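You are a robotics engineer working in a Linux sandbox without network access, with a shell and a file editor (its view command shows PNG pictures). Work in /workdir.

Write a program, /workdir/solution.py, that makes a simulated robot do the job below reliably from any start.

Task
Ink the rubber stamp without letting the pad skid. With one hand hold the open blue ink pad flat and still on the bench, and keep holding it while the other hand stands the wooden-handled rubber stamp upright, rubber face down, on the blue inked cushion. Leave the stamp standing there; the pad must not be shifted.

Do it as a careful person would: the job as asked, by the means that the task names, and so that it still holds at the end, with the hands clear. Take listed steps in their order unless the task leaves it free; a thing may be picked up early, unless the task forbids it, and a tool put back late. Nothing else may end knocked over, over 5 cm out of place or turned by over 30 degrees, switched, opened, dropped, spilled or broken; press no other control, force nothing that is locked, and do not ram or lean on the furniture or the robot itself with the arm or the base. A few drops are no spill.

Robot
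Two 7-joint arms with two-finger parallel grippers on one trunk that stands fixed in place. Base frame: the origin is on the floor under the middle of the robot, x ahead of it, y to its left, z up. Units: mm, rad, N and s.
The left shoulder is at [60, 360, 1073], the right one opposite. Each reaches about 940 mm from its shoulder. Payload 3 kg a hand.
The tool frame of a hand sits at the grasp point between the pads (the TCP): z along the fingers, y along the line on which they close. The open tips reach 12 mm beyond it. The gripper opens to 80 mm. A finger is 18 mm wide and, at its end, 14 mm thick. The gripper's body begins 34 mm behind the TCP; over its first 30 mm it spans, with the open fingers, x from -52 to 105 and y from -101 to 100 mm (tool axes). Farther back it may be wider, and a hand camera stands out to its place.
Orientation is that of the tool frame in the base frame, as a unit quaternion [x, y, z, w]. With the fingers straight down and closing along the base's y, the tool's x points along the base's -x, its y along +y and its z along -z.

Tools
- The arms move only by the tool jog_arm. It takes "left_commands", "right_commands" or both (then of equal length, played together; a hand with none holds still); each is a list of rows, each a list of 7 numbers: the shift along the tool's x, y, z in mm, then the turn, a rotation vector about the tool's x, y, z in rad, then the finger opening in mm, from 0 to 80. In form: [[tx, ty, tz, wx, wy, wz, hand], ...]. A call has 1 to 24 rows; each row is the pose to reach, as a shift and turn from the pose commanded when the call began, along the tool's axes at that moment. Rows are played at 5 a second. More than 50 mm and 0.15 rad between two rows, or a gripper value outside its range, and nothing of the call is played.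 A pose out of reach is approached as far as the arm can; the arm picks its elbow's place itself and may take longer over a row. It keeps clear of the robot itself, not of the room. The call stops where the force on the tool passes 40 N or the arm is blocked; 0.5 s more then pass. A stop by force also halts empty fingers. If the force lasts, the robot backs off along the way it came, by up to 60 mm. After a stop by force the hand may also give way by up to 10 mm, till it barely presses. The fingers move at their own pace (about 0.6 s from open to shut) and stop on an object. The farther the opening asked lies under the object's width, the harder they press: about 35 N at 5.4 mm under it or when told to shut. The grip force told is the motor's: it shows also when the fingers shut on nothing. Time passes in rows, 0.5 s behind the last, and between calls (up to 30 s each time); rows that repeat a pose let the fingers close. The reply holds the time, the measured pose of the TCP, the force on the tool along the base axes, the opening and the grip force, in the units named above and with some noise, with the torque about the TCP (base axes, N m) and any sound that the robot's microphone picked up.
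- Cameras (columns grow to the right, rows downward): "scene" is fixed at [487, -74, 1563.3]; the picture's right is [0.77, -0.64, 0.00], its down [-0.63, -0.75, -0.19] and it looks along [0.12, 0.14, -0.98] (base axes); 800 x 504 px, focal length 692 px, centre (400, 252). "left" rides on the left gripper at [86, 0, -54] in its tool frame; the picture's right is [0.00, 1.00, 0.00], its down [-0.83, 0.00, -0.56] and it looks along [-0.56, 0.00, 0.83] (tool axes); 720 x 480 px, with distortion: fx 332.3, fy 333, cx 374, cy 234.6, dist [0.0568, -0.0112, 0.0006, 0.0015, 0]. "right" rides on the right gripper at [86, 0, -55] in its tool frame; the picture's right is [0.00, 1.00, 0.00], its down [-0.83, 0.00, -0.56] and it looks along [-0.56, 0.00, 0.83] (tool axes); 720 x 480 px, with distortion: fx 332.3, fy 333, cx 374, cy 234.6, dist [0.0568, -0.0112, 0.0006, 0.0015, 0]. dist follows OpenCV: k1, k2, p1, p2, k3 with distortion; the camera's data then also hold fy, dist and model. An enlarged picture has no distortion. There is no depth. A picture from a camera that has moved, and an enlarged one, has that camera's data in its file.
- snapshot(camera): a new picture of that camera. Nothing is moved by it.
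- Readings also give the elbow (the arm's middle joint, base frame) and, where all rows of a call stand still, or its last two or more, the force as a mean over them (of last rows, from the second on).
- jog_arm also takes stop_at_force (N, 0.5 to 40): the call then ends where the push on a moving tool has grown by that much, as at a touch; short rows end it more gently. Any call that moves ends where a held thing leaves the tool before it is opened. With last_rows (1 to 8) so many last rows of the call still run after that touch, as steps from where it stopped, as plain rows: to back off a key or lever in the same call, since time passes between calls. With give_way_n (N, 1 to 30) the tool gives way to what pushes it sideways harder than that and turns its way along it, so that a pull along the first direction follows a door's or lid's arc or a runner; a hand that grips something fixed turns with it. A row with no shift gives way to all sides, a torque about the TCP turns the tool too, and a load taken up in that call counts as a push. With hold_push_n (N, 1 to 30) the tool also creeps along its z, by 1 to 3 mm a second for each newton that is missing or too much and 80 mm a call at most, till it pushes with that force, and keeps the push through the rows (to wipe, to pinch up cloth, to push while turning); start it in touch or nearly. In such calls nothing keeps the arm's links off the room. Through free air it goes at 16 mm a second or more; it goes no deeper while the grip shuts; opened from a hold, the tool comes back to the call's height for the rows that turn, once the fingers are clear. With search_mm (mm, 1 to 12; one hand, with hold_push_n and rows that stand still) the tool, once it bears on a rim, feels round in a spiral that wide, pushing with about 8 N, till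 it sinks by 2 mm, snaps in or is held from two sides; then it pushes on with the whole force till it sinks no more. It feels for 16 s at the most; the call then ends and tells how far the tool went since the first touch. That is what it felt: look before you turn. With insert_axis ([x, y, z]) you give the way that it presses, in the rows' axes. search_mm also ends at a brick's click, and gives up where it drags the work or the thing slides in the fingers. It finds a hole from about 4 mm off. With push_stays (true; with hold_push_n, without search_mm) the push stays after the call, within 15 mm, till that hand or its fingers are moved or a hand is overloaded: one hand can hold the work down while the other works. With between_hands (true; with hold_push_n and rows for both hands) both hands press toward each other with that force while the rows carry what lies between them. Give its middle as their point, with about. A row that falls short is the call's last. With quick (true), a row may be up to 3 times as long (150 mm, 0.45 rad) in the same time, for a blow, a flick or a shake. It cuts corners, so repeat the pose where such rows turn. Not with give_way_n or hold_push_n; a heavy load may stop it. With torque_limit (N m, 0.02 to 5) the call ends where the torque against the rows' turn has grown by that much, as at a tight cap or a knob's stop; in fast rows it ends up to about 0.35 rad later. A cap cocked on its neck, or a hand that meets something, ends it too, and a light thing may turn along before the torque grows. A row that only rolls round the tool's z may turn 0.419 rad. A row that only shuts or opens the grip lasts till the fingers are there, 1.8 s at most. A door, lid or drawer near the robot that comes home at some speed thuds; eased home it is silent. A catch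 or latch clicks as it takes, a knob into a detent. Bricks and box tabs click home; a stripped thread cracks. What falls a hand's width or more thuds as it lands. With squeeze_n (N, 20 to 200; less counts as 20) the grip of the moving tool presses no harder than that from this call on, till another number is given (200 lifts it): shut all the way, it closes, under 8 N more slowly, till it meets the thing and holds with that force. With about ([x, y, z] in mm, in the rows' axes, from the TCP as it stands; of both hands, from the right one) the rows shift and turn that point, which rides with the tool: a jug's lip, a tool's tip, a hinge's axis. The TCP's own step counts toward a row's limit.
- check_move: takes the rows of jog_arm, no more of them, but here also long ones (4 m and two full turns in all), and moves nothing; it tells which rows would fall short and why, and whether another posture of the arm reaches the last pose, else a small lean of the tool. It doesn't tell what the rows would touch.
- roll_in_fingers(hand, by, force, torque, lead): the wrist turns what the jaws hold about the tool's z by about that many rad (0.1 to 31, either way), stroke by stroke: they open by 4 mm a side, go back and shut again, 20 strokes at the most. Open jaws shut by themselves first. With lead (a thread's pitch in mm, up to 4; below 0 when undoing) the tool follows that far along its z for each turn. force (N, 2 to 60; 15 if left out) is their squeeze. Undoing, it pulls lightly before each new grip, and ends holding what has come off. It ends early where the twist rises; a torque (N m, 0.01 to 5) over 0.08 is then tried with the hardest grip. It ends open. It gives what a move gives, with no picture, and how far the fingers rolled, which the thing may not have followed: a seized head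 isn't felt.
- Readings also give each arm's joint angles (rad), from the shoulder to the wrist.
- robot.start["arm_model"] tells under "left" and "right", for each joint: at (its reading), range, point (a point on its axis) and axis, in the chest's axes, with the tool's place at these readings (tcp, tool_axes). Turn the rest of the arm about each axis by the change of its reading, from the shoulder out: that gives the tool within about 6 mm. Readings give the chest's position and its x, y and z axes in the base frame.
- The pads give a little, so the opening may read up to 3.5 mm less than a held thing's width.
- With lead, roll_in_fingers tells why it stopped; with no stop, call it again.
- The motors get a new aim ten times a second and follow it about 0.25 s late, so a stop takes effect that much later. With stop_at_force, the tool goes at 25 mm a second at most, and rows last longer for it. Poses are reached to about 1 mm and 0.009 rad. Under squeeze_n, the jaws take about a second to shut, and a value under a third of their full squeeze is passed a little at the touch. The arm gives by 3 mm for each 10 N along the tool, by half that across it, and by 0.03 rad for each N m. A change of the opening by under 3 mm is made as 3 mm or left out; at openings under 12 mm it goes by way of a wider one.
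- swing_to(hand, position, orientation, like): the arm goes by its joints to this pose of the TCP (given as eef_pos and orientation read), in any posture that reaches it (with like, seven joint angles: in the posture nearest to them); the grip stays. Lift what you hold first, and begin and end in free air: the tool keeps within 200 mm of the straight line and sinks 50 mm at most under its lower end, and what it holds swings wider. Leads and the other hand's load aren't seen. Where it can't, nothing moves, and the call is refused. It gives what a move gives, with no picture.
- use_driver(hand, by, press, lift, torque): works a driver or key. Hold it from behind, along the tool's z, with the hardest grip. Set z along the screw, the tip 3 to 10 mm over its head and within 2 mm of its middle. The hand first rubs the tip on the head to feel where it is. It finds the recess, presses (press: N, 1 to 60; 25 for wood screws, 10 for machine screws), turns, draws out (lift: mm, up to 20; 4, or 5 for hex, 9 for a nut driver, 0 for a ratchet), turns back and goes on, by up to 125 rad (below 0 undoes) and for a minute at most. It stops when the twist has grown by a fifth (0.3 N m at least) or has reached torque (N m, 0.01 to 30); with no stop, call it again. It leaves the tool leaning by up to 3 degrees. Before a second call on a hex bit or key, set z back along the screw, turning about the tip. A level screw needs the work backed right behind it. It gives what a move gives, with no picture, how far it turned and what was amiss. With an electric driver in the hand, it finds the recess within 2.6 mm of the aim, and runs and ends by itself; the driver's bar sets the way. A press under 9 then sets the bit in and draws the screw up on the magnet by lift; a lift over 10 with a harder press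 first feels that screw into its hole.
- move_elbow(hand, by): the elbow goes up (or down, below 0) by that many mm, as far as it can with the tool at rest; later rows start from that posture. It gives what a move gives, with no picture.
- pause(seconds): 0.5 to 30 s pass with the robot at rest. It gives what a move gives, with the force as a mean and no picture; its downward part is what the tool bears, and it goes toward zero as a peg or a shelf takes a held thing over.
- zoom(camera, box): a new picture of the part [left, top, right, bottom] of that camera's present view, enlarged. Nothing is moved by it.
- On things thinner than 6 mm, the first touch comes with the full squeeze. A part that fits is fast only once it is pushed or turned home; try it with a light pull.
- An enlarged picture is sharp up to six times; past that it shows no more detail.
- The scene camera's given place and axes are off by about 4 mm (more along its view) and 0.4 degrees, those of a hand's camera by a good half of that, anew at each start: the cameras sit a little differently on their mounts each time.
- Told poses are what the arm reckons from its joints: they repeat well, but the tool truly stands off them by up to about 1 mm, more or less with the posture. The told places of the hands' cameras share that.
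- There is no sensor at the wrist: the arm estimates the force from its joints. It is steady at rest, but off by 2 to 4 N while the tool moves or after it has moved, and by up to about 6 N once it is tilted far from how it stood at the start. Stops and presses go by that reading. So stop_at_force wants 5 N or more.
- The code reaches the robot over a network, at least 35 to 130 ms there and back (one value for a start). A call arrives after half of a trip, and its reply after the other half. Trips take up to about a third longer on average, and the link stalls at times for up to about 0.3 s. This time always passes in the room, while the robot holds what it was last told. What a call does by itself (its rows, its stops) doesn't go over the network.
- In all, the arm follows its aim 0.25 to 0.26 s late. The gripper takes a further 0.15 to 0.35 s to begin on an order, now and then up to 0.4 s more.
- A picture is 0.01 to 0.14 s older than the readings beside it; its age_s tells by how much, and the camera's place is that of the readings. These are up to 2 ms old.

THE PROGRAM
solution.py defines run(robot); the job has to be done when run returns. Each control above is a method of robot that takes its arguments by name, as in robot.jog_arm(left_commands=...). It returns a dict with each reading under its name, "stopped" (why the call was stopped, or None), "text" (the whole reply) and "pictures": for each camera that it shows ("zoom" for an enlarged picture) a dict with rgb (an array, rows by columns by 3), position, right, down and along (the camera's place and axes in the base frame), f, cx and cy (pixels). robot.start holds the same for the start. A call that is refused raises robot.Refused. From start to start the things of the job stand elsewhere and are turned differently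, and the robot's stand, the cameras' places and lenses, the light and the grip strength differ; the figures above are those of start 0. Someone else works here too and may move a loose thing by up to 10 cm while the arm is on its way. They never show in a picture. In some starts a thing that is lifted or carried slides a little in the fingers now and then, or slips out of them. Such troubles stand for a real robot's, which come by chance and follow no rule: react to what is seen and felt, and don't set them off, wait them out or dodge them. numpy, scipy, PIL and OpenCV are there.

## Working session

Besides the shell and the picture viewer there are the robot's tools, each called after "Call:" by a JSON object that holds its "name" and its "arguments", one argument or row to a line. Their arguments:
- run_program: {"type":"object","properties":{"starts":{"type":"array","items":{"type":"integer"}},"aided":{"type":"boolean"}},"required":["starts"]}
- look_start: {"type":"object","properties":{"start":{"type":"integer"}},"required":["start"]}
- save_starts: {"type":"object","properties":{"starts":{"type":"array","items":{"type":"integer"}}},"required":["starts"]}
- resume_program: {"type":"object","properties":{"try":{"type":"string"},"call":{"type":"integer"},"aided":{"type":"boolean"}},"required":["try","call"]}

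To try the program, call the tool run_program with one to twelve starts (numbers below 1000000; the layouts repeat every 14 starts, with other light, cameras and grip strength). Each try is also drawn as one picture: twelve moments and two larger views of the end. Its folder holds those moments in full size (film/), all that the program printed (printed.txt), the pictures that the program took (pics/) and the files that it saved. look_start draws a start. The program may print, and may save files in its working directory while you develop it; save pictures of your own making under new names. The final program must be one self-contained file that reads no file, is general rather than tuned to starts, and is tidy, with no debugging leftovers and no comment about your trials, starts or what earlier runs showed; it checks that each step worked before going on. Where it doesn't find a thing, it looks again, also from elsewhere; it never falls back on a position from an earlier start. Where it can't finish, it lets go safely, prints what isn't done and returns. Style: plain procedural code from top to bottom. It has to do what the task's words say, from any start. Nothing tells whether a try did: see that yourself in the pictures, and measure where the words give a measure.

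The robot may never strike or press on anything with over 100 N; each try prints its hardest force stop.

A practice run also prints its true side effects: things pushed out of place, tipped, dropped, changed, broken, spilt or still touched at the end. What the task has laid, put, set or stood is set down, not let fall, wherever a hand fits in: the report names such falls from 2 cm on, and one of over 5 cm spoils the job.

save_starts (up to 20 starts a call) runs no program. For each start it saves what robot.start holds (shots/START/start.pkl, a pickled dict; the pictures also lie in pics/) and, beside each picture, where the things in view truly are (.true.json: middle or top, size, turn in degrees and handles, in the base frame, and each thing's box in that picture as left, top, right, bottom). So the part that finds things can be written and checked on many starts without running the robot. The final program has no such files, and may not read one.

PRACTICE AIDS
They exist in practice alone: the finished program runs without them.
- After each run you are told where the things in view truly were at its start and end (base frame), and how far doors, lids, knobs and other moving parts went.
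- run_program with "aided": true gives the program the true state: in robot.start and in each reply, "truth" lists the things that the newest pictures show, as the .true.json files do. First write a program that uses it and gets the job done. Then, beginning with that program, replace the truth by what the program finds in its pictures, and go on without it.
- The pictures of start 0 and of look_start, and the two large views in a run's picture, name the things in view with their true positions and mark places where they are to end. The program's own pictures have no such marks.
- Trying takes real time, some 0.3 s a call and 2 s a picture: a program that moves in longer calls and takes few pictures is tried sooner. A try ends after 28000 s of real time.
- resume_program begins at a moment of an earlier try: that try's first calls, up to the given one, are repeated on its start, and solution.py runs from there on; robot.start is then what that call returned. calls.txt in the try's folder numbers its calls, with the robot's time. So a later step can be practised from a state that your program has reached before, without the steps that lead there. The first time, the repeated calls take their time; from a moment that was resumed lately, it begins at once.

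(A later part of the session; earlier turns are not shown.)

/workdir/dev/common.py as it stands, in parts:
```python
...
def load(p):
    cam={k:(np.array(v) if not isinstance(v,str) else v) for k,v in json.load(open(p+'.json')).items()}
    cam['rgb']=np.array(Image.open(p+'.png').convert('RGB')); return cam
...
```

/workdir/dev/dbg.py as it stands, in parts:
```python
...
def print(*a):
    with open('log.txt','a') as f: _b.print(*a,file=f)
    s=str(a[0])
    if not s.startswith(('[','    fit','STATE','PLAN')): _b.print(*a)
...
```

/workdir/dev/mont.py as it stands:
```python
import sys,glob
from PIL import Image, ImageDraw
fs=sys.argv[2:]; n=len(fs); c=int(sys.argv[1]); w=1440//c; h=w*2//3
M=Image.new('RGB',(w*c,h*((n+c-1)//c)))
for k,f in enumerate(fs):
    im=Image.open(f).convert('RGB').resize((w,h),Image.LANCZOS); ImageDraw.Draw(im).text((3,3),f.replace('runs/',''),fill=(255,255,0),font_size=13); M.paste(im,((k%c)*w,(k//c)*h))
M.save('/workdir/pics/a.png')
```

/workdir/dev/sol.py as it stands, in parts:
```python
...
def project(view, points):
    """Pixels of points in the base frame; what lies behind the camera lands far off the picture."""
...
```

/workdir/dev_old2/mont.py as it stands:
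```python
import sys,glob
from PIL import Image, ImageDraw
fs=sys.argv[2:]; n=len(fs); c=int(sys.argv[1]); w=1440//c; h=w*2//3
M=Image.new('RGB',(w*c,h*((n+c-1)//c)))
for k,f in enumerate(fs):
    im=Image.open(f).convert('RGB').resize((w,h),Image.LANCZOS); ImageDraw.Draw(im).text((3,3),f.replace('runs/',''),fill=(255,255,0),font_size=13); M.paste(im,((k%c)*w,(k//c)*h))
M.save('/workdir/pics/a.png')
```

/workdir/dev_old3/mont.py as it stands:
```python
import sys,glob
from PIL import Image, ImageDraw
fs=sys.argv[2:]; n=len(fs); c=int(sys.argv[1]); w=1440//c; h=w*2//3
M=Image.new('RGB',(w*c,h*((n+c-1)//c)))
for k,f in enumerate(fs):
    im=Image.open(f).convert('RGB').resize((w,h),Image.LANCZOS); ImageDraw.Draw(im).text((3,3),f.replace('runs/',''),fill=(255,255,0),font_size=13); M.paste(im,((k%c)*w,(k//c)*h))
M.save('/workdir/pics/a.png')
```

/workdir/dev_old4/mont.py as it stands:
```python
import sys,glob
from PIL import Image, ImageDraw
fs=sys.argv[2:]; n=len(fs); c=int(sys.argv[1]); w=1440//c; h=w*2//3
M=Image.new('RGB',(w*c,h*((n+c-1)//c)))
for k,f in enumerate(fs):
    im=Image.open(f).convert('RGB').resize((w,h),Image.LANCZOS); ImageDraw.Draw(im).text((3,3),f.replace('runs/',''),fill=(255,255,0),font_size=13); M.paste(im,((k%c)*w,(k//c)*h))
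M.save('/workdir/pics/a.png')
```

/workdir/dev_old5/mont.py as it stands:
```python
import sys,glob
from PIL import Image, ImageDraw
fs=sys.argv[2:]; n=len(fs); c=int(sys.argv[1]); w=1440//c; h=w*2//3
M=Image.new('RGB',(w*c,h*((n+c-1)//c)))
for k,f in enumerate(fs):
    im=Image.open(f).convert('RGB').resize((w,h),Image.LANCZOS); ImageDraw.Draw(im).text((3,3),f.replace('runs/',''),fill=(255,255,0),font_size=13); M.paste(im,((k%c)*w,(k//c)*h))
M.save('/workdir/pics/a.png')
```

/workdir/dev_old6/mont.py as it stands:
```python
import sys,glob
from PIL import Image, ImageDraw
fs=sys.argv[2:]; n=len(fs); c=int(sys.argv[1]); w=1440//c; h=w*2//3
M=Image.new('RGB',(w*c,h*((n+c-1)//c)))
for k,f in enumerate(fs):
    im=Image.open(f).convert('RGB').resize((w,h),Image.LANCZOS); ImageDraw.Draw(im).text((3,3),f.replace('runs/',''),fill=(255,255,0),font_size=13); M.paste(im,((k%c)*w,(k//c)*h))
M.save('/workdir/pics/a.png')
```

View /workdir/runs/034_start220/film.png

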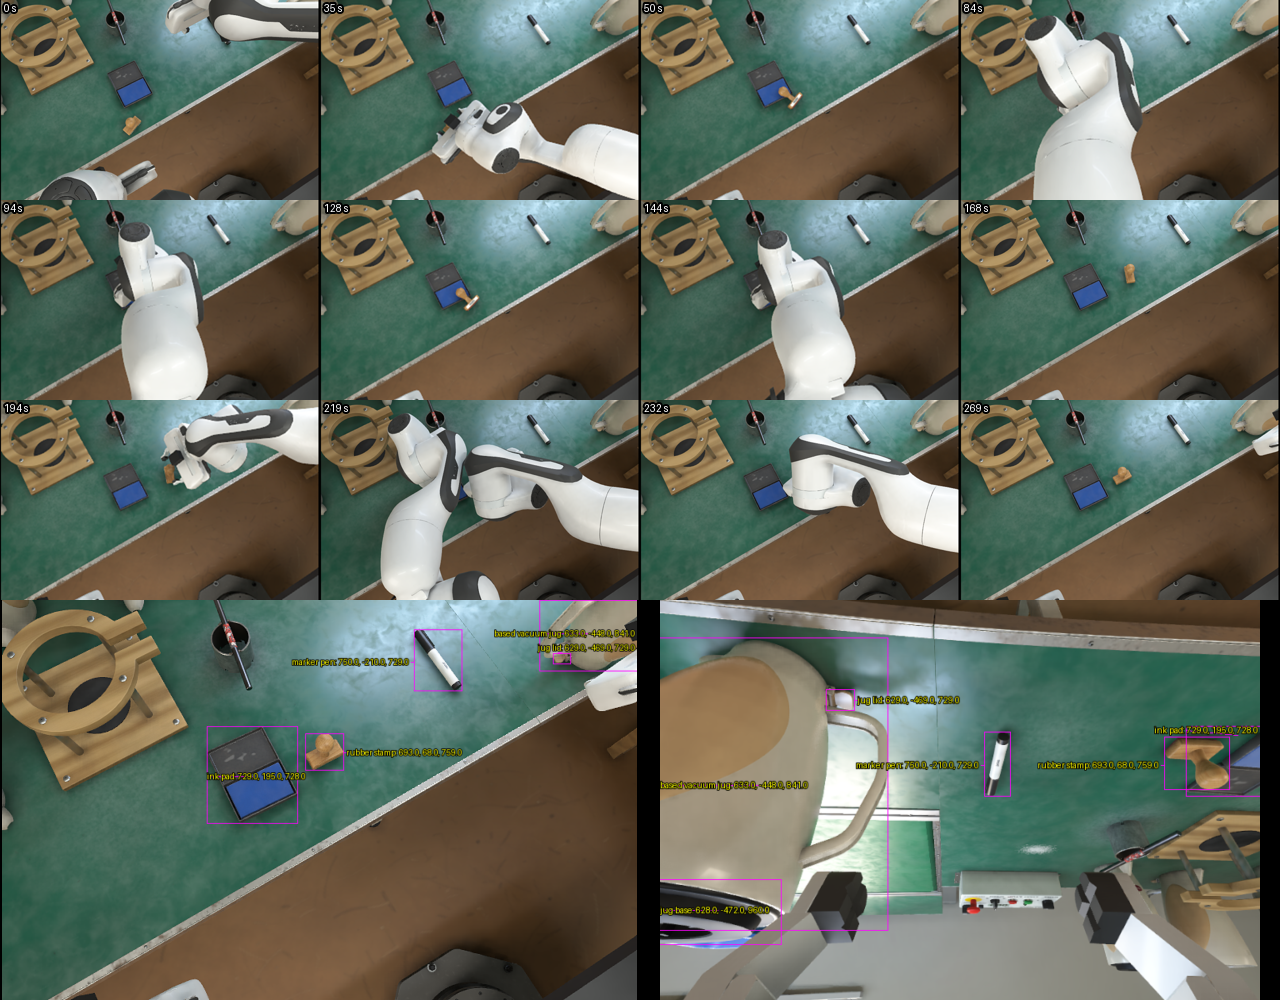

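```bash
cd /workdir && ls runs/034_start213/pics | grep png | head -20 | tr '\n' ' '; python - <<'F'
from PIL import Image
import glob
f=sorted(glob.glob('/workdir/runs/034_start213/pics/*scene.png'))[1]; im=Image.open(f); print(f)
import json,numpy as np,sys
sys.path.insert(0,'dev'); from common import *
c=load(f[:-4]); u,v=project(c,np.array([640,-130,740.])); print(c['position'])
im.crop((int(u-90),int(v-60),int(u+90),int(v+60))).resize((720,480),Image.LANCZOS).save('/workdir/pics/c.png')
F
python dev/mont.py 3 pics/c.png runs/034_start213/fit{07,10,22,29,45}.jpg; for s in 217 214; do echo == $s;  grep "wood\|PLAN\|STATE\|Setb\|stop_at_force': 9\| n3 " runs/034_start$s/log.txt | cut -c1-190 | sed -n '7,48p'; done
```

```text
000_left.png 000_right.png 000_scene.png 006_right.png 008_right.png 020_scene.png 021_left.png 022_right.png 028_right.png 032_scene.png 033_left.png 034_right.png 042_left.png 047_scene.png 048_left.png 049_right.png 055_left.png 059_scene.png 060_left.png 061_right.png /workdir/runs/034_start213/pics/020_scene.png
[ 755.3  105.8 1610.5]
== 217
[8] 30.9 l n3 [662.9 297.8 781.7] F[-1.2 0.0 0.3] w29.4 g42.0 q[-0.1 0.6 0.2 2.0 0.6 0.4 -1.7]    
[11] 37.1 l n3 [728.5 230.0 812.8] F[-0.6 -0.9 0.9] w80.0 g0.0 q[0.4 0.9 -0.2 1.3 0.1 1.2 -1.0]    
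Setback: test drop
STATE pad [711.  81. 721.] -137 stamp [711. 215. 737.] tilt 90 carrier None
PLAN restand left cost 92 pick [-238.  -25.    0.] set [-133.  -25.    0.] at [720. 330. 737.]
    fit08 left wood [714.3 217.  740.8] yaw 32 tilt 88.6 c 0.96 moved [2.9 1.6 4.2] err [ 1.  -0.   5.8] yaw 0 true tilt 89
[33] 88.4 l n6 [745.8 168.1 743.9] F[-3.5 0.5 5.6] w52.1 g0.6 q[-0.5 1.2 0.8 1.6 -0.9 0.4 -3.5] {'stop_at_force': 9}   
    fit09 left wood [714.1 216.4 741.5] yaw 32 tilt 88.8 c 0.97 moved [-0.2 -0.6  0.7] err [ 1.1 -0.5  6.3] yaw 0 true tilt 89
[35] 89.6 l n1 [745.8 168.0 743.1] F[-4.2 2.0 8.3] w51.8 g0.1 q[-0.5 1.2 0.8 1.6 -0.9 0.4 -3.5] {'stop_at_force': 9}   
[36] 91.2 l n3 [745.5 165.7 743.2] F[-3.2 0.1 10.1] w30.1 g41.3 q[-0.5 1.2 0.8 1.6 -0.9 0.4 -3.5]    
    fit10 left wood [721.8 329.8 781.8] yaw 138 tilt 89.7 c 0.67 moved [ 1.5  0.  -1.2] err [1.8 1.8 6. ] yaw 1 true tilt 90
    fit11 left wood [719.3 330.5 780.8] yaw 137 tilt 89.5 c 0.66 moved [-0.4 -0.1 -1.8] err [1.1 0.8 4.1] yaw 1 true tilt 91
[44] 104.0 l n3 [760.3 372.9 743.2] F[-0.9 0.8 -0.1] w56.1 g0.0 q[0.0 0.9 -0.0 1.7 -0.8 0.4 -1.6]    
STATE pad [721.  83. 721.] -137 stamp [713. 328. 737.] tilt 90 carrier None
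PLAN left cost 126 pick [ 57. -38.  -1.] set [-32.  50. -20.] hold [88. 15.  0.] [35. 88. 17.] goal [ 0.  0. 14.] aside [104.  60.   0.] bench 720.6
    fit15 left wood [713.2 327.7 736.6] yaw 135 tilt 90.0 c -0.00 moved [-0.1  0.1  0. ] err [-73.1   8.1   0.6] yaw -4 true tilt 89
Setback: the stamp isn't where it was
STATE pad [721.  84. 721.] -137 stamp [808. 312. 737.] tilt 90 carrier None
PLAN restand left cost 211 pick [-140.  -24.    4.] set [-125.  -24.    4.] at [720. 390. 737.]
[60] 158.2 l n3 [832.3 344.1 795.6] F[-0.1 1.1 0.2] w80.0 g0.0 q[-0.1 0.9 0.1 1.4 -0.7 0.5 -1.9]    
    fit19 left wood [811.9 314.1 741. ] yaw 139 tilt 90.0 c 0.95 moved [4.2 2.4 4.4] err [0.2 0.8 5. ] yaw 0 true tilt 89
[62] 161.4 l n7 [850.5 359.7 739.4] F[-0.8 -0.3 0.2] w80.0 g0.0 q[-0.0 1.1 0.1 1.2 -0.7 0.5 -1.9] {'stop_at_force': 9}   
    fit20 left wood [812.2 314.1 741.2] yaw 140 tilt 90.0 c 0.94 moved [ 0.3 -0.   0.2] err [0.5 0.8 5.2] yaw 1 true tilt 89
[64] 162.5 l n1 [849.5 358.7 740.2] F[0.7 0.9 -0.1] w80.0 g0.2 q[-0.0 1.1 0.1 1.3 -0.7 0.5 -1.9] {'stop_at_force': 9}   
[65] 164.5 l n3 [849.9 358.4 740.2] F[0.2 0.3 0.3] w29.4 g42.1 q[-0.0 1.1 0.1 1.2 -0.7 0.5 -1.9]    
    fit21 left wood [721.2 390.5 767.2] yaw 153 tilt 76.4 c 0.83 moved [  1.1   0.3 -15.3] err [ 0.4  1.3 -0.6] yaw 1 true tilt 89
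[70] 170.5 l n3 [747.7 441.2 783.4] F[-1.6 0.0 -0.1] w29.4 g41.5 q[-0.3 0.8 0.2 1.8 -0.5 0.4 -1.9]    
    fit22 left wood [722.4 389.4 781.8] yaw 154 tilt 88.2 c 0.82 moved [ 2.8  0.3 -1. ] err [1.5 1.5 0.1] yaw 3 true tilt 103
[73] 175.6 l n3 [747.8 441.7 739.7] F[-0.8 0.6 0.5] w55.5 g0.1 q[-0.3 0.9 0.2 1.7 -0.5 0.4 -1.9]    
STATE pad [720.  83. 721.] -137 stamp [712. 386. 737.] tilt 90 carrier None
PLAN left cost 92 pick [ 69. -38.  -1.] set [-32.  50. -20.] hold [88. 15.  0.] [35. 88. 17.] goal [ 0.  0. 14.] aside [  0. 120.   0.] bench 720.6
    fit26 left wood [715.5 387.9 742.9] yaw 148 tilt 90.0 c 0.93 moved [3.7 1.5 6.3] err [ 0.2 -1.   6.9] yaw 0 true tilt 89
[82] 202.5 l n6 [746.6 439.1 743.9] F[-3.8 -0.1 2.0] w79.7 g0.1 q[-0.4 1.2 0.2 1.1 0.3 1.3 0.8] {'stop_at_force': 9}   
    fit27 left wood [715.2 387.3 742.2] yaw 148 tilt 90.0 c 0.93 moved [-0.4 -0.6 -0.7] err [-0.3 -1.5  6.2] yaw 0 true tilt 89
[84] 203.6 l n1 [746.6 437.8 744.4] F[-3.1 -0.3 2.7] w79.7 g0.1 q[-0.4 1.2 0.2 1.1 0.4 1.3 0.8] {'stop_at_force': 9}   
[85] 205.3 l n3 [746.5 437.8 744.3] F[-3.0 -0.1 2.8] w29.4 g42.1 q[-0.4 1.2 0.2 1.1 0.4 1.3 0.8]    
[91] 221.7 r n3 [750.4 -2.6 782.4] F[-0.8 1.8 -0.7] w80.0 g0.0 q[0.3 1.1 0.2 1.2 0.1 0.8 -1.2]    
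[93] 224.1 r n3 [750.7 -2.9 782.5] F[-0.9 1.5 -1.0] w0.0 g31.9 q[0.3 1.1 0.2 1.2 0.1 0.8 -1.2]    
    fit31 left wood [721.7 203.2 752.6] yaw 43 tilt 0.7 c 0.91 moved [ 1.4 -0.5 -0.3] err [-3.7  4.1 -1.4] yaw -0 true tilt 1
    fit33 left wood [714.1  87.6 753.5] yaw 42 tilt 0.4 c 0.90 moved [-1.4 -0.6  0.2] err [-5.   4.9 -1.5] yaw -1 true tilt 1
[109] 240.6 l n3 [718.4 85.8 792.4] F[-3.3 1.7 1.5] w56.4 g0.0 q[-0.5 1.3 0.9 1.8 -0.5 -0.2 -0.5]   | other F[0.0, -0.3, 8.5] press 8 
    fit36 scene wood [724.1  81.4 734.5] yaw 43 tilt 0.0 c 0.93 moved [ 3.2 -2.3  0. ] err [0.1 1.4 0.5] yaw 1 true tilt 0
== 214
[8] 31.6 r n3 [643.5 146.7 777.6] F[-0.7 0.3 0.4] w29.4 g41.9 q[0.4 1.1 0.4 1.1 -0.3 0.9 -1.2]    
[11] 38.9 r n3 [716.2 4.7 810.1] F[0.5 1.0 -0.3] w79.8 g0.2 q[-0.2 1.2 0.8 1.5 0.0 0.5 -1.7]    
Setback: test drop
STATE pad [ 698. -108.  717.] -23 stamp [704.  39. 733.] tilt 90 carrier None
PLAN restand right cost 245 pick [94. 10.  0.] set [19. 10.  0.] at [750. 150. 733.]
    fit09 right wood [703.7  33.2 732.9] yaw 1 tilt 82.8 c 0.92 moved [-0.4 -6.1 -0.1] err [-3.5 -2.5 -0.2] yaw 0 true tilt 85
[22] 87.0 r n6 [705.0 -24.4 741.1] F[0.0 0.6 0.0] w51.9 g0.1 q[0.3 1.0 0.2 1.3 -0.2 0.8 -1.0] {'stop_at_force': 9}   
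    fit10 right wood [702.3  30.7 735.7] yaw 2 tilt 85.5 c 0.87 moved [-1.4 -2.5  2.8] err [-4.  -5.1  0.8] yaw 1 true tilt 85
[24] 88.4 r n2 [705.4 -27.4 740.9] F[1.3 1.4 -0.2] w51.9 g0.2 q[0.3 1.0 0.2 1.4 -0.2 0.7 -1.1] {'stop_at_force': 9}   
[25] 90.0 r n3 [705.3 -27.3 740.8] F[1.0 1.1 0.1] w29.6 g41.7 q[0.3 1.0 0.2 1.4 -0.2 0.7 -1.1]    
    fit11 right wood [730.7 161.5 783.9] yaw -58 tilt 93.3 c 0.71 moved [-20.   11.4   4.8] err [-15.3   5.8  21.6] yaw 20 true tilt 53
    fit12 right wood [742.4 159.2 789. ] yaw -62 tilt 99.4 c 0.62 moved [-6.5  8.2  9.7] err [-16.5  14.   26.6] yaw 30 true tilt 51
[35] 105.4 r n3 [708.7 127.9 743.9] F[0.5 0.3 0.3] w56.4 g0.3 q[0.7 1.5 -0.1 0.5 -0.0 1.1 0.6]    
STATE pad [ 701. -108.  717.] -24 stamp [773. 124. 733.] tilt 90 carrier None
PLAN restand left cost 185 pick [-166.  -43.    1.] set [-120.   45.  -20.] at [630.  90. 717.]
    fit16 left wood [769.7 127.4 741.7] yaw -90 tilt 90.0 c 0.94 moved [-3.5  3.8  8.8] err [-0.3 -0.7  5.7] yaw 0 true tilt 89
[48] 159.6 l n6 [710.3 127.9 742.3] F[2.0 -2.4 -1.3] w80.0 g0.1 q[0.4 0.9 -0.1 1.7 -1.8 0.3 -0.8] {'stop_at_force': 9}   
    fit17 left wood [770.7 127.4 740.7] yaw -90 tilt 90.0 c 0.93 moved [ 0.9 -0.  -1. ] err [ 0.7 -0.6  4.7] yaw 0 true tilt 89
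[50] 160.8 l n1 [711.3 126.7 742.4] F[1.1 -1.6 -0.2] w80.0 g0.0 q[0.4 0.9 -0.1 1.7 -1.8 0.3 -0.8] {'stop_at_force': 9}   
[51] 162.6 l n3 [711.1 126.4 742.3] F[2.9 -2.1 1.0] w29.3 g42.1 q[0.4 0.9 -0.1 1.7 -1.8 0.3 -0.8]    
[55] 171.6 l n3 [632.7 89.8 809.7] F[1.1 3.4 0.6] w27.4 g42.2 q[-0.2 1.1 0.6 1.3 0.1 1.4 -1.9]    
    fit18 left wood [632.8  96.3 738.5] yaw -41 tilt 5.8 c 0.46 moved [  2.3   7.  -11.6] err [ 24.   23.4 -11.7] yaw 27 true tilt 55
    fit19 left wood [631.3  95.4 737.3] yaw -40 tilt 4.4 c 0.46 moved [  1.2   5.4 -12.3] err [ 24.6  23.4 -11.8] yaw 28 true tilt 54
Setback: the stamp didn't meet the bench
STATE pad [ 701. -108.  717.] -24 stamp [630.  90. 705.] tilt 0 carrier left
PLAN restand left cost 326 pick [-120.   45.  -20.] set [-30.  45. -20.] at [ 630. -270.  717.]
Setback: the stamp isn't between the fingers
STATE pad [ 701. -108.  717.] -24 stamp [ 595. -158.  733.] tilt 90 carrier None
PLAN restand left cost 365 pick [-104.   22.    0.] set [ 75. -68.   0.] at [720. 120. 717.]
    fit25 left wood [ 596.9 -155.2  736.8] yaw 165 tilt 88.0 c 0.80 moved [2.1 3.1 3.9] err [1.7 5.5 2.2] yaw -1 true tilt 89
[76] 252.9 l n6 [613.1 -96.8 750.0] F[2.5 0.7 4.7] w51.9 g0.0 q[0.3 1.0 0.4 1.6 0.1 0.5 -1.4] {'stop_at_force': 9} stopped in row 6 (left hand): the force on the tool changed by as much as w
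Setback: the left hand didn't get where it should (stopped in row 6 (left hand): the force on the tool changed by as much as was asked; the commanded pose now lies on the row's line, as far 
STATE pad [ 701. -109.  717.] -23 stamp [ 594. -158.  733.] tilt 90 carrier None
PLAN restand left cost 271 pick [-105.  -25.    0.] set [-90. -25.   0.] at [720. 120. 733.]
    fit29 left wood [ 595.6 -160.1  740.6] yaw 166 tilt 90.6 c 0.88 moved [ 1.4 -1.6  7.6] err [0.3 0.7 4.2] yaw -0 true tilt 89
[86] 307.7 l n6 [610.3 -107.1 750.4] F[-0.3 -1.1 1.5] w51.7 g0.1 q[0.6 1.2 0.3 1.1 -0.7 1.2 -0.7] {'stop_at_force': 9} stopped in row 6 (left hand): the force on the tool changed by as much 
Setback: the left hand didn't get where it should (stopped in row 6 (left hand): the force on the tool changed by as much as was asked; the commanded pose now lies on the row's line, as far 
STATE pad [ 702. -109.  717.] -24 stamp [ 595. -158.  733.] tilt 90 carrier None
PLAN restand left cost 279 pick [-104.    0.    0.] set [1. 0. 0.] at [780.  90. 733.]
    fit33 left wood [ 596.3 -158.6  738.1] yaw 166 tilt 88.9 c 0.85 moved [ 1.3 -0.4  5.2] err [0.6 2.2 2.9] yaw 0 true tilt 89
[96] 356.3 l n6 [611.2 -102.7 748.3] F[2.1 -0.8 1.6] w51.9 g0.4 q[0.5 1.0 0.3 1.4 -0.4 0.8 -0.9] {'stop_at_force': 9} stopped in row 6 (left hand): the force on the tool changed by as much a
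    fit34 left wood [ 596.5 -155.9  739.8] yaw 165 tilt 88.2 c 0.82 moved [0.2 2.8 1.7] err [1.4 4.8 5.1] yaw -1 true tilt 89
```

View /workdir/pics/a.png

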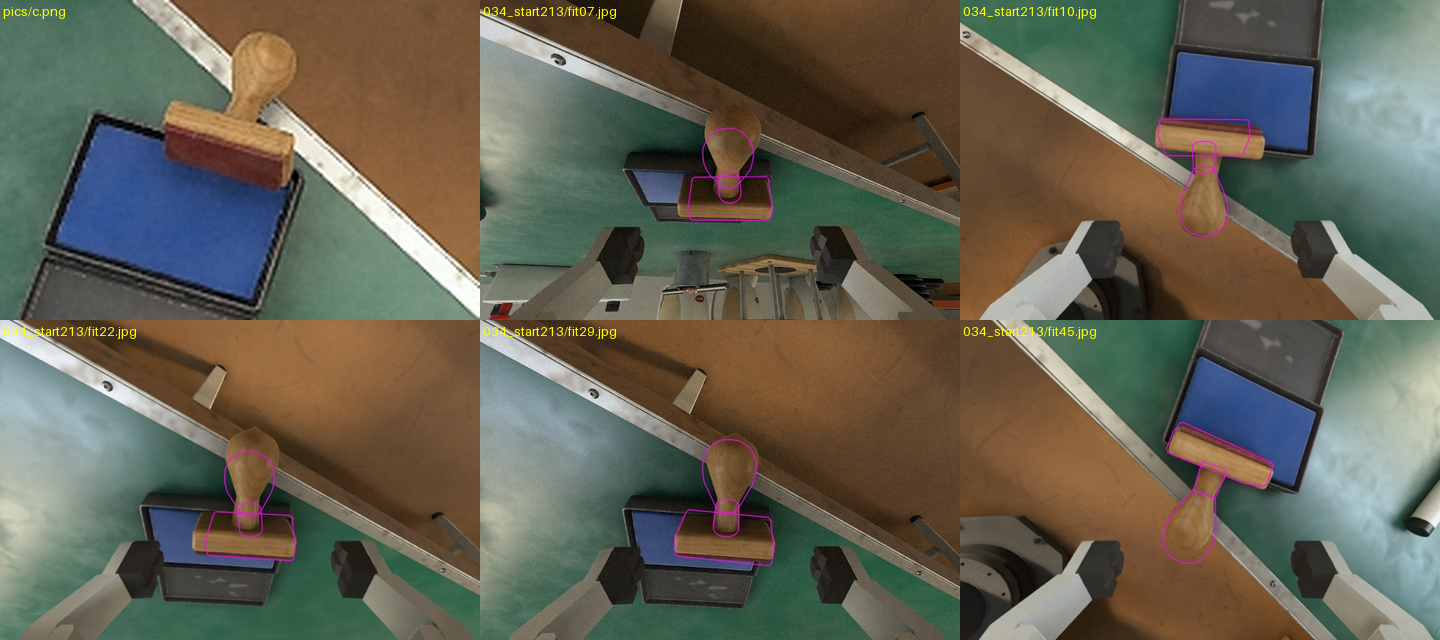

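```bash
cd /workdir && grep -v "fit" runs/034_start221/log.txt | cut -c1-200 | sed -n '12,80p'
```

```text
Setback: test drop
[12] 33.2 l n6 [724.3 267.4 934.7] F[3.1 -1.4 -2.5] w79.6 g0.1 q[-1.0 0.9 1.1 2.1 0.1 0.2 -0.7]    
[13] 36.4 l n13 [429.7 450.3 1049.0] F[1.1 0.8 0.3] w79.6 g0.0 q[-2.5 0.7 2.3 2.6 -0.6 1.2 0.2]    
[14] 41.3 l n0 [430.2 449.9 1050.2] F[-1.1 0.2 -1.7] w79.6 g0.1 q[-0.2 -0.5 0.0 2.6 -0.0 1.0 -0.2] {'hand': 'left'}   
[18] check: every row is in reach
STATE pad [ 677. -110.  717.] 103 stamp [743. 259. 717.] tilt 0 carrier None
PLAN left cost 50 pick [-46.  20.   0.] set [-107.   20.    0.] hold [43. 24.  0.] [-35.  90.  18.] goal [ 0.  0. 14.] aside [  0. 120.   0.] bench 716.7
[19] 58.7 l n13 [731.3 270.8 837.8] F[2.1 0.6 0.5] w79.6 g0.0 q[-0.1 0.6 0.2 1.9 0.3 0.4 -1.0]    
[21] 62.0 l n7 [747.0 259.6 777.6] F[2.0 0.1 -0.7] w79.6 g0.0 q[-0.1 0.8 0.2 1.8 0.2 0.3 -1.0] {'stop_at_force': 9}   
[23] 63.2 l n1 [746.6 258.8 776.8] F[-0.2 -0.2 -0.5] w79.6 g0.0 q[-0.1 0.8 0.2 1.8 0.2 0.3 -1.0] {'stop_at_force': 9}   
[24] 64.9 l n3 [746.6 259.0 776.8] F[-0.2 -0.2 -0.5] w29.6 g34.7 q[-0.1 0.8 0.2 1.8 0.2 0.3 -1.0]    
[25] 66.3 l n4 [746.3 258.8 809.2] F[2.2 1.0 -2.3] w29.4 g35.2 q[-0.1 0.7 0.2 1.8 0.2 0.3 -1.0]    
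[26] 69.0 l n11 [678.4 11.5 809.2] F[2.2 0.6 -2.5] w29.4 g35.6 q[0.1 0.9 0.5 1.6 -0.0 0.7 -1.5]    
[27] 71.8 r n11 [598.1 -164.9 857.2] F[-0.3 0.3 3.4] w80.0 g0.1 q[0.2 0.4 0.2 2.3 0.8 0.1 -1.1]    
[29] 73.3 r n3 [602.5 -164.8 778.5] F[0.7 0.7 3.2] w80.0 g0.1 q[0.0 0.6 0.4 2.2 0.9 -0.1 -1.3]    
[33] 76.5 r n6 [602.1 -164.8 902.8] F[-0.3 -1.2 1.0] w80.0 g0.1 q[0.3 0.3 0.1 2.3 0.7 0.2 -1.0]    
[34] 79.3 r n11 [430.6 -451.3 1049.2] F[1.1 -1.1 1.4] w80.0 g0.1 q[-0.0 -0.5 -0.2 2.6 -0.1 1.0 -0.1]    
Setback: the pad isn't where it was
[38] check: every row is in reach
STATE pad [ 747. -161.  715.] 99 stamp [677.  10. 747.] tilt 1 carrier left
PLAN restand left cost 9 pick [-107.   20.   -0.] set [-105.   20.    0.] at [690. -30. 715.]
[39] 92.2 l n3 [691.2 -28.1 808.7] F[1.5 0.0 -1.0] w29.6 g35.2 q[0.1 1.0 0.5 1.4 -0.0 0.7 -1.4]    
[40] 93.0 l n1 [689.6 -29.0 810.2] F[2.6 -0.7 -1.0] w29.4 g34.9 q[0.1 1.0 0.5 1.4 -0.0 0.7 -1.4]    
[42] 94.0 l n1 [689.8 -29.0 810.6] F[1.0 0.9 -0.9] w29.4 g34.7 q[0.2 1.0 0.4 1.4 -0.1 0.8 -1.4]    
[44] 97.4 l n14 [690.2 -29.3 778.2] F[2.7 -0.8 -1.5] w29.6 g34.8 q[0.2 1.0 0.4 1.4 -0.1 0.7 -1.4] {'stop_at_force': 5} stopped in row 12 (left hand): the force on the tool changed by as much as   
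[45] 99.0 l n3 [689.8 -29.2 777.9] F[2.7 -0.8 -1.4] w56.4 g0.1 q[0.2 1.0 0.4 1.4 -0.1 0.7 -1.4]    
[46] 100.7 l n6 [689.4 -29.4 902.6] F[1.3 -0.3 -2.5] w56.4 g0.1 q[0.1 0.8 0.5 1.4 -0.1 0.9 -1.3]    
[47] 105.0 l n18 [428.9 450.2 1048.6] F[0.5 -0.5 -0.8] w80.0 g0.0 q[-0.4 -0.5 0.1 2.6 0.1 1.0 -0.3]    
[51] check: every row is in reach
STATE pad [ 748. -162.  715.] 99 stamp [688. -29. 715.] tilt 0 carrier None
PLAN right cost 122 pick [165.  20.   0.] set [159.  20.   0.] hold [-36.  24.   0.] [36. 89. 18.] goal [ 0.  0. 14.] aside [ -85. -147.    0.] bench 715.0
[52] 132.5 r n24 [659.9 -76.5 917.7] F[-0.1 -1.4 0.8] w80.0 g0.0 q[0.4 0.6 -0.1 1.6 0.3 1.2 -2.3]    
[53] 134.3 r n5 [703.9 -33.2 835.1] F[2.7 -2.4 0.3] w80.0 g0.0 q[0.4 1.0 0.0 1.0 0.2 1.4 -2.5]    
[55] 137.5 r n6 [691.3 -27.6 779.3] F[0.7 -0.3 1.5] w80.0 g0.0 q[0.4 1.1 0.0 1.1 0.2 1.2 -2.5] {'stop_at_force': 9}   
[57] 138.6 r n1 [690.8 -28.3 778.9] F[0.7 0.0 2.2] w80.0 g0.1 q[0.4 1.1 0.0 1.1 0.2 1.2 -2.5] {'stop_at_force': 9}   
[58] 140.4 r n3 [691.3 -28.3 778.4] F[1.4 -0.6 3.1] w30.0 g34.9 q[0.4 1.1 0.0 1.1 0.2 1.3 -2.5]    
[59] 141.8 r n4 [690.7 -28.1 810.8] F[2.4 1.0 0.1] w30.0 g34.6 q[0.4 1.0 0.0 1.1 0.2 1.3 -2.5]    
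[60] 144.7 r n12 [664.8 -309.7 811.9] F[1.0 -0.6 0.0] w29.8 g34.9 q[0.1 0.7 -0.1 1.7 0.2 1.1 -2.9]    
[61] 149.2 l n19 [656.2 -138.6 858.6] F[1.5 0.2 -0.4] w80.0 g0.1 q[0.4 0.9 0.4 1.5 -0.6 0.4 0.5]    
[63] 150.7 l n3 [657.4 -138.5 780.8] F[1.8 0.3 -2.1] w80.0 g0.0 q[0.4 1.0 0.3 1.4 -0.7 0.3 0.5]    
[65] 152.8 l n3 [657.6 -138.0 780.5] F[2.5 0.2 -2.3] w0.0 g27.9 q[0.4 1.0 0.3 1.4 -0.7 0.3 0.5]    
[69] 154.3 l n2 [660.7 -138.1 758.1] F[1.2 -0.4 -0.8] w0.0 g27.5 q[0.5 1.1 0.3 1.4 -0.7 0.3 0.5]    
[70] 156.9 l n14 [661.2 -138.8 737.8] F[0.4 -0.2 -0.7] w0.0 g27.2 q[0.5 1.1 0.3 1.4 -0.7 0.3 0.5] {'stop_at_force': 5} stopped in row 10 (left hand): the force on the tool changed by as much as   
[71] 159.1 l n8 [661.5 -138.9 737.5] F[-0.6 1.1 8.7] w0.0 g26.9 q[0.5 1.1 0.2 1.4 -0.7 0.3 0.5] {'hold_push_n': 8, 'push_stays': True}   
[76] 163.3 r n12 [755.3 -164.9 816.9] F[0.9 -2.2 0.3] w29.8 g34.5 q[0.2 1.1 -0.0 1.0 0.2 1.4 -2.6]   | other F[-0.5, 0.8, 8.7] press 8 
[79] 165.2 r n2 [752.8 -163.4 816.0] F[2.3 -2.8 -0.6] w29.8 g34.9 q[0.2 1.1 -0.0 1.0 0.2 1.4 -2.6]   | other F[0.1, 0.5, 8.0] press 8 
[80] 167.6 r n14 [752.3 -162.8 800.1] F[2.0 -1.5 1.1] w29.8 g34.9 q[0.2 1.1 -0.0 1.0 0.2 1.4 -2.6] {'stop_at_force': 5} stopped in row 9 (right hand): the force on the tool changed by as much as  | ot
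[81] 169.1 r n3 [753.1 -162.9 800.5] F[1.9 -1.7 1.4] w55.8 g0.0 q[0.2 1.1 -0.0 1.0 0.2 1.4 -2.6]   | other F[-0.1, 0.8, 8.8] press 8 
[82] 172.7 r n15 [676.5 -313.6 901.5] F[1.4 -0.2 0.3] w55.8 g0.0 q[0.1 0.6 -0.1 1.6 0.2 1.3 -2.8]   | other F[1.1, 0.5, 6.7] press 8 
[83] 178.0 r n24 [457.4 -436.1 1034.2] F[1.5 -1.7 1.4] w79.8 g0.0 q[-0.1 -0.4 -0.1 2.6 -0.0 0.9 -0.5]   | other F[-0.1, -0.1, 8.6] press 8 
[84] 179.3 r n3 [430.2 -449.3 1049.1] F[1.0 -1.5 2.1] w79.8 g0.1 q[-0.2 -0.5 -0.1 2.6 -0.0 1.0 -0.2]   | other F[-0.2, 0.4, 9.2] press 8 
[85] 181.2 l n6 [661.4 -138.7 857.0] F[0.9 0.4 -1.1] w0.0 g27.3 q[0.4 0.9 0.3 1.5 -0.6 0.4 0.5]    
[86] 185.6 l n19 [432.5 450.2 1050.7] F[1.4 0.9 -0.8] w79.6 g0.1 q[-0.4 -0.5 0.1 2.6 0.1 1.0 -0.3]    
Done: the stamp stands on the cushion.
```

View /workdir/runs/034_start221/film.png

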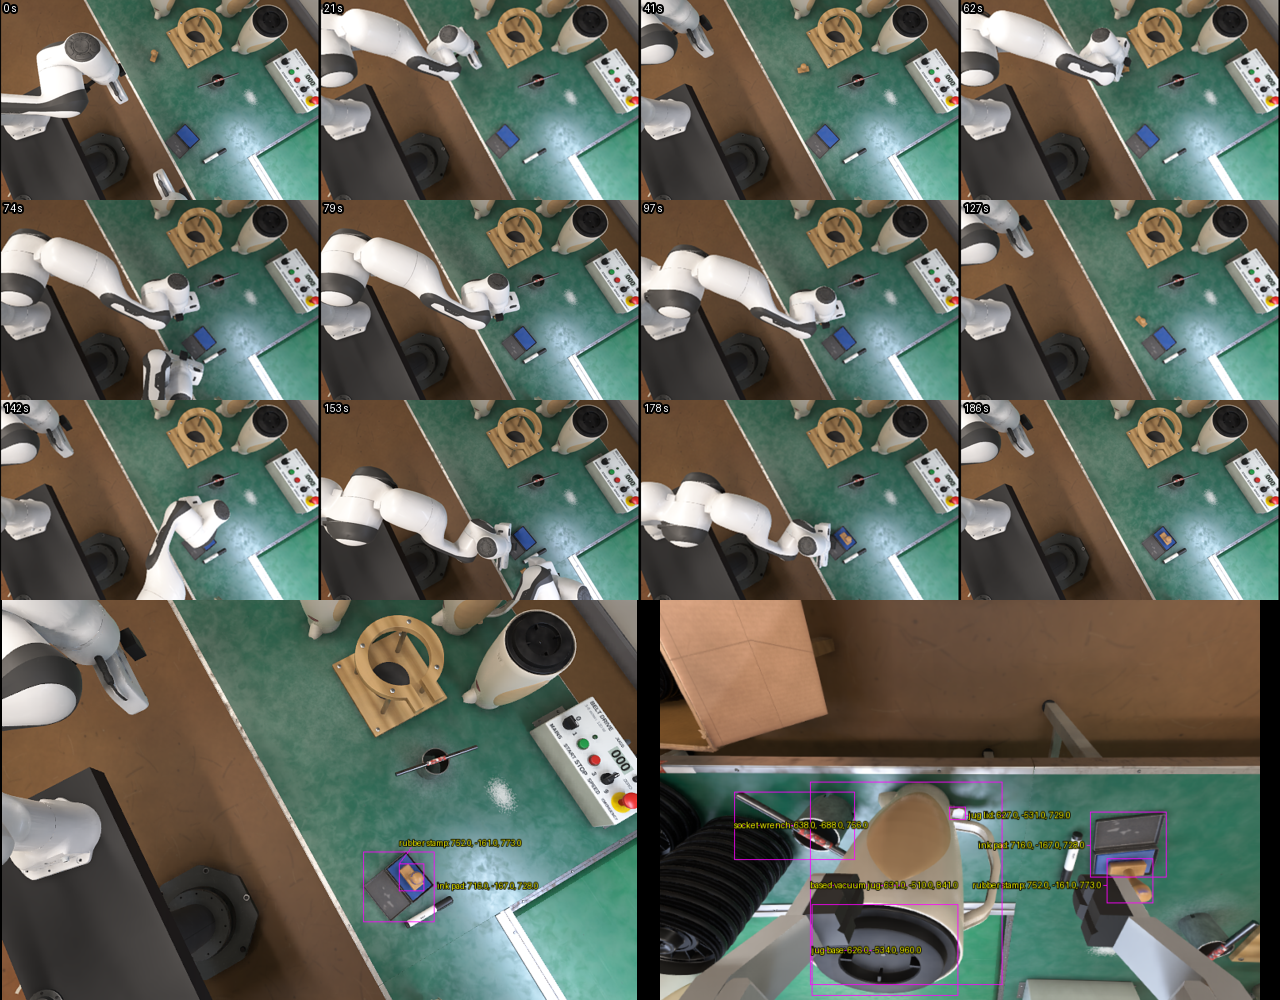

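```bash
cd /workdir; cat dev/build.sh dev/mk.sh; wc -l dev/*.py; cat dev/p2_arm.py
```

```text
cd /workdir; cat dev/p1_see.py dev/p2_arm.py dev/p3_plan.py dev/p4_run.py > dev/sol.py 2>/dev/null
cd /workdir; sh dev/build.sh; cat dev/sol.py dev/dbg.py > solution.py; if [ -n "$1" ]; then echo "MODE='$1'" >> solution.py; fi
    40 dev/base.py
    12 dev/cases.py
    14 dev/common.py
    99 dev/dbg.py
     7 dev/mont.py
   276 dev/p1_see.py
   130 dev/p2_arm.py
   272 dev/p3_plan.py
   369 dev/p4_run.py
    13 dev/res.py
  1047 dev/sol.py
    29 dev/stats.py
    32 dev/t10.py
    21 dev/t11.py
    20 dev/t12.py
    23 dev/t13.py
    28 dev/t14.py
    14 dev/t15.py
    18 dev/t16.py
    22 dev/t17.py
    28 dev/t18.py
    21 dev/t19.py
    16 dev/t2.py
    19 dev/t3.py
    21 dev/t4.py
    13 dev/t5.py
    36 dev/t6.py
     8 dev/t7.py
    39 dev/t8.py
    15 dev/t9.py
    12 dev/t_see.py
  2714 total


# ---------------------------------------------------------------- the arms' shape and reach

FINGERS_DOWN = np.diag([-1.0, 1.0, -1.0])
YAW_FROM = {"left": np.radians(-245), "right": np.radians(-115)}

# Balls (x, y, z, radius) that wrap the right hand and one shut finger, in the tool frame. The left is mirrored.
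HAND_BALLS = np.array(
    [[0, y, -54, 26] for y in range(-80, 81, 20)]
    + [[0, y, -84, 32 - abs(y) / 13] for y in range(-81, 82, 27)]
    + [[-39, y, z, 17] for y in (-11, 11) for z in (-55, -75)]
    + [[95, 0, -65, 24], [68, 0, -78, 13], [46, 0, -87, 13]]
    + [[0, -70, -130, 29], [0, -45, -132, 32], [0, 60, -110, 17], [0, 88, -106, 19]]
    + [[0, 0, z, 48] for z in (-135, -165, -200, -235)], float)
FINGER_BALLS = np.array([[0, 7, 3, 13], [0, 13, -13, 14], [0, 19, -27, 15]], float)
ARM_RADII = np.array([58, 62, 60, 56, 56, 68, 70, 72, 75], float)


def tool_rot(yaw, lean=0.0, roll=0.0):
    """Fingers down, turned by yaw; a positive lean tips the hand back over its camera, a roll tips it sideways."""
    return Rotation.from_euler("ZYX", np.stack(np.broadcast_arrays(yaw, -lean, roll), -1)).as_matrix() @ FINGERS_DOWN


def tool_angles(hand, rot):
    """Yaw, lean and roll of a tool; the yaw is counted within the span that this wrist can turn."""
    rot = rot @ FINGERS_DOWN
    yaw = YAW_FROM[hand] + (yaw_of(rot) - YAW_FROM[hand]) % (2 * np.pi)
    return np.array([yaw, np.arcsin(rot[..., 2, 0].clip(-1, 1)), np.arctan2(rot[..., 2, 1], rot[..., 2, 2])])


def between(hand, start, end, shares):
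    """Poses on the straight way from start to end, turning the way round that the wrist can."""
    first, last = tool_angles(hand, start[1]), tool_angles(hand, end[1])
    return start[0] + np.outer(shares, end[0] - start[0]), tool_rot(*(first + np.outer(shares, last - first)).T)


def read_arm(start, hand):
    model = {key: np.array(value, float) for key, value in start["arm_model"][hand].items()}
    chest, axes = np.array(start["chest position"]), np.array(start["chest axes"])
    return dict(hand=hand, at=model["at"], range=model["range"], axis=model["axis"] @ axes,
                point=chest + model["point"] @ axes, tcp=chest + model["tcp"] @ axes,
                tool=(model["tool_axes"] @ axes).T)


def forward(arm, joints):
    """For rows of joint angles: the tool's positions and rotations, and each joint's point and axis."""
    rot, shift = np.tile(np.eye(3), (len(joints), 1, 1)), np.zeros((len(joints), 3))
    points, axes = [], []
    for point, axis, change in zip(arm["point"], arm["axis"], (joints - arm["at"]).T):
        points.append(rot @ point + shift)
        axes.append(rot @ axis)
        rot = rot @ Rotation.from_rotvec(change[:, None] * axis).as_matrix()
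        shift = points[-1] - rot @ point
    return rot @ arm["tcp"] + shift, rot @ arm["tool"], np.stack(points, 1), np.stack(axes, 1)


def solve_arm(arm, positions, rots):
    """Joint angles for tool poses, and a cost that grows near the arm's limits (inf: out of reach)."""
    low, high = arm["range"].T + [[0.12], [-0.12]]
    low[3] = 0.62
    sight = positions - arm["point"][0]
    bearing = np.arctan2(sight[:, 1], sight[:, 0])
    joints = np.tile([0, 0.8, 0, 1.6, 0, 0.7, 0], (len(positions), 1))
    joints[:, 0] = bearing * np.sign(arm["axis"][0, 2])
    joints[:, 6] = (tool_angles(arm["hand"], rots)[0] - bearing) * np.sign(-arm["axis"][0, 2])
    for _ in range(22):
        joints = joints.clip(low, high)
        position, rot, points, axes = forward(arm, joints)
        error = np.hstack([(positions - position) / 300,
                           Rotation.from_matrix(rots @ rot.transpose(0, 2, 1)).as_rotvec()])
        rates = np.concatenate([np.cross(axes, position[:, None] - points) / 300, axes], 2)
        pull = (rates @ error[..., None])[..., 0]
        rates[((joints <= low) & (pull < 0)) | ((joints >= high) & (pull > 0))] = 0
        step = (rates @ np.linalg.solve(rates.transpose(0, 2, 1) @ rates + 0.003 * np.eye(6), error[..., None]))[..., 0]
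        joints = joints + step / np.maximum(1, np.abs(step).max(1, keepdims=True) / 0.4)
    joints = joints.clip(low, high)
    room = np.minimum(joints - low, high - joints)
    cost = 25 * ((0.35 - room).clip(0) / 0.35).sum(1) + 3 * np.abs(joints[:, 2])
    return joints, np.where(np.linalg.norm(error, axis=1) < 0.006, cost, np.inf)


def arm_balls(arm, joints, opening):
    """Balls that wrap the hand, wrist and forearm at rows of joint angles."""
    position, rot, points, axes = forward(arm, joints)
    mirror, finger = np.sign(arm["axis"][0, 2]), FINGER_BALLS + [0, opening / 2, 0, 0]
    hand = np.vstack([HAND_BALLS * [1, mirror, 1, 1], finger, finger * [1, -1, 1, 1]])
    elbow, wrist, side = points[:, 3], points[:, 4], axes[:, 5] * mirror
    back = axes[:, 4] * np.sign(np.sum(axes[:, 4] * (elbow - wrist), 1, keepdims=True))
    links = [(wrist + position - 207 * rot[:, :, 2]) / 2, wrist, wrist + 72 * side,
             *(wrist + 72 * side + length * back for length in (70, 140)),
             *(wrist + length * back for length in (210, 280)), (wrist + 300 * back + elbow) / 2, elbow]
    centres = np.hstack([position[:, None] + hand[:, :3] @ rot.transpose(0, 2, 1), np.stack(links, 1)])
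    radii = np.broadcast_to(np.concatenate([hand[:, 3], ARM_RADII]), centres.shape[:2])
    return np.dstack([centres, radii])


def gaps(these, those):
    """The least distance between each set of balls in these and each set in those."""
    flat = those.reshape(-1, 4)
    return np.array([(cdist(balls[:, :3], flat[:, :3]) - balls[:, 3:] - flat[:, 3]).min(0)
                     .reshape(len(those), -1).min(1) for balls in these])


def stamp_balls(stamp):
    """Balls that wrap the stamp: one set for each of its places."""
    centres = to_base(stamp, [[-18, 0, 9], [0, 0, 9], [18, 0, 9], [0, 0, 36], KNOB]).reshape(-1, 5, 3)
    return np.dstack([centres, np.tile([21, 18, 21, 12, 17], (len(centres), 1))])


def map_clutter(views, bench, inside, pad, stamp):
    """Points where other things may stand: no camera sees the bench or the floor through them."""
    heights = np.arange(12, 260, 16.0)
    cells = grid(bench + heights)[::2, ::2]
    taken, free = np.zeros(cells.shape[:3], bool), np.zeros(cells.shape[:3], bool)
    for view in views:
        sight = cells - view["position"]
        landing = cells + sight * (bench - cells[..., 2:]) / sight[..., 2:].clip(None, -1)
        shows = sample(view, view["clear"], cells) > 0.99
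        doubt = np.ones((2 * int(0.007 * view["f"]) + 1,) * 2)
        green = sample(view, cv2.erode(view["green"], doubt), cells) > 0.3
        floor = (grid_value(inside, landing) < 10) & (landing[..., 0] < cells[..., 0])
        free |= shows & (green | floor & (sample(view, view["wood"], cells) > 0.5))
        taken |= shows & (sample(view, view["green"], cells) < 0.3)
    taken &= ~free & (inside[::2, ::2, None] > 20) & ~over_pad(pad, cells, 20)
    taken &= np.linalg.norm(cells[..., :2] - to_base(stamp, KNOB / 2)[:2], axis=-1) > 60
    for level in np.flatnonzero(heights > 85):
        taken[..., level] &= ndimage.binary_dilation(
            ndimage.binary_erosion(taken[..., level - 1] & taken[..., level], np.ones((5, 5))), np.ones((5, 5)))
    return cells[taken]
```

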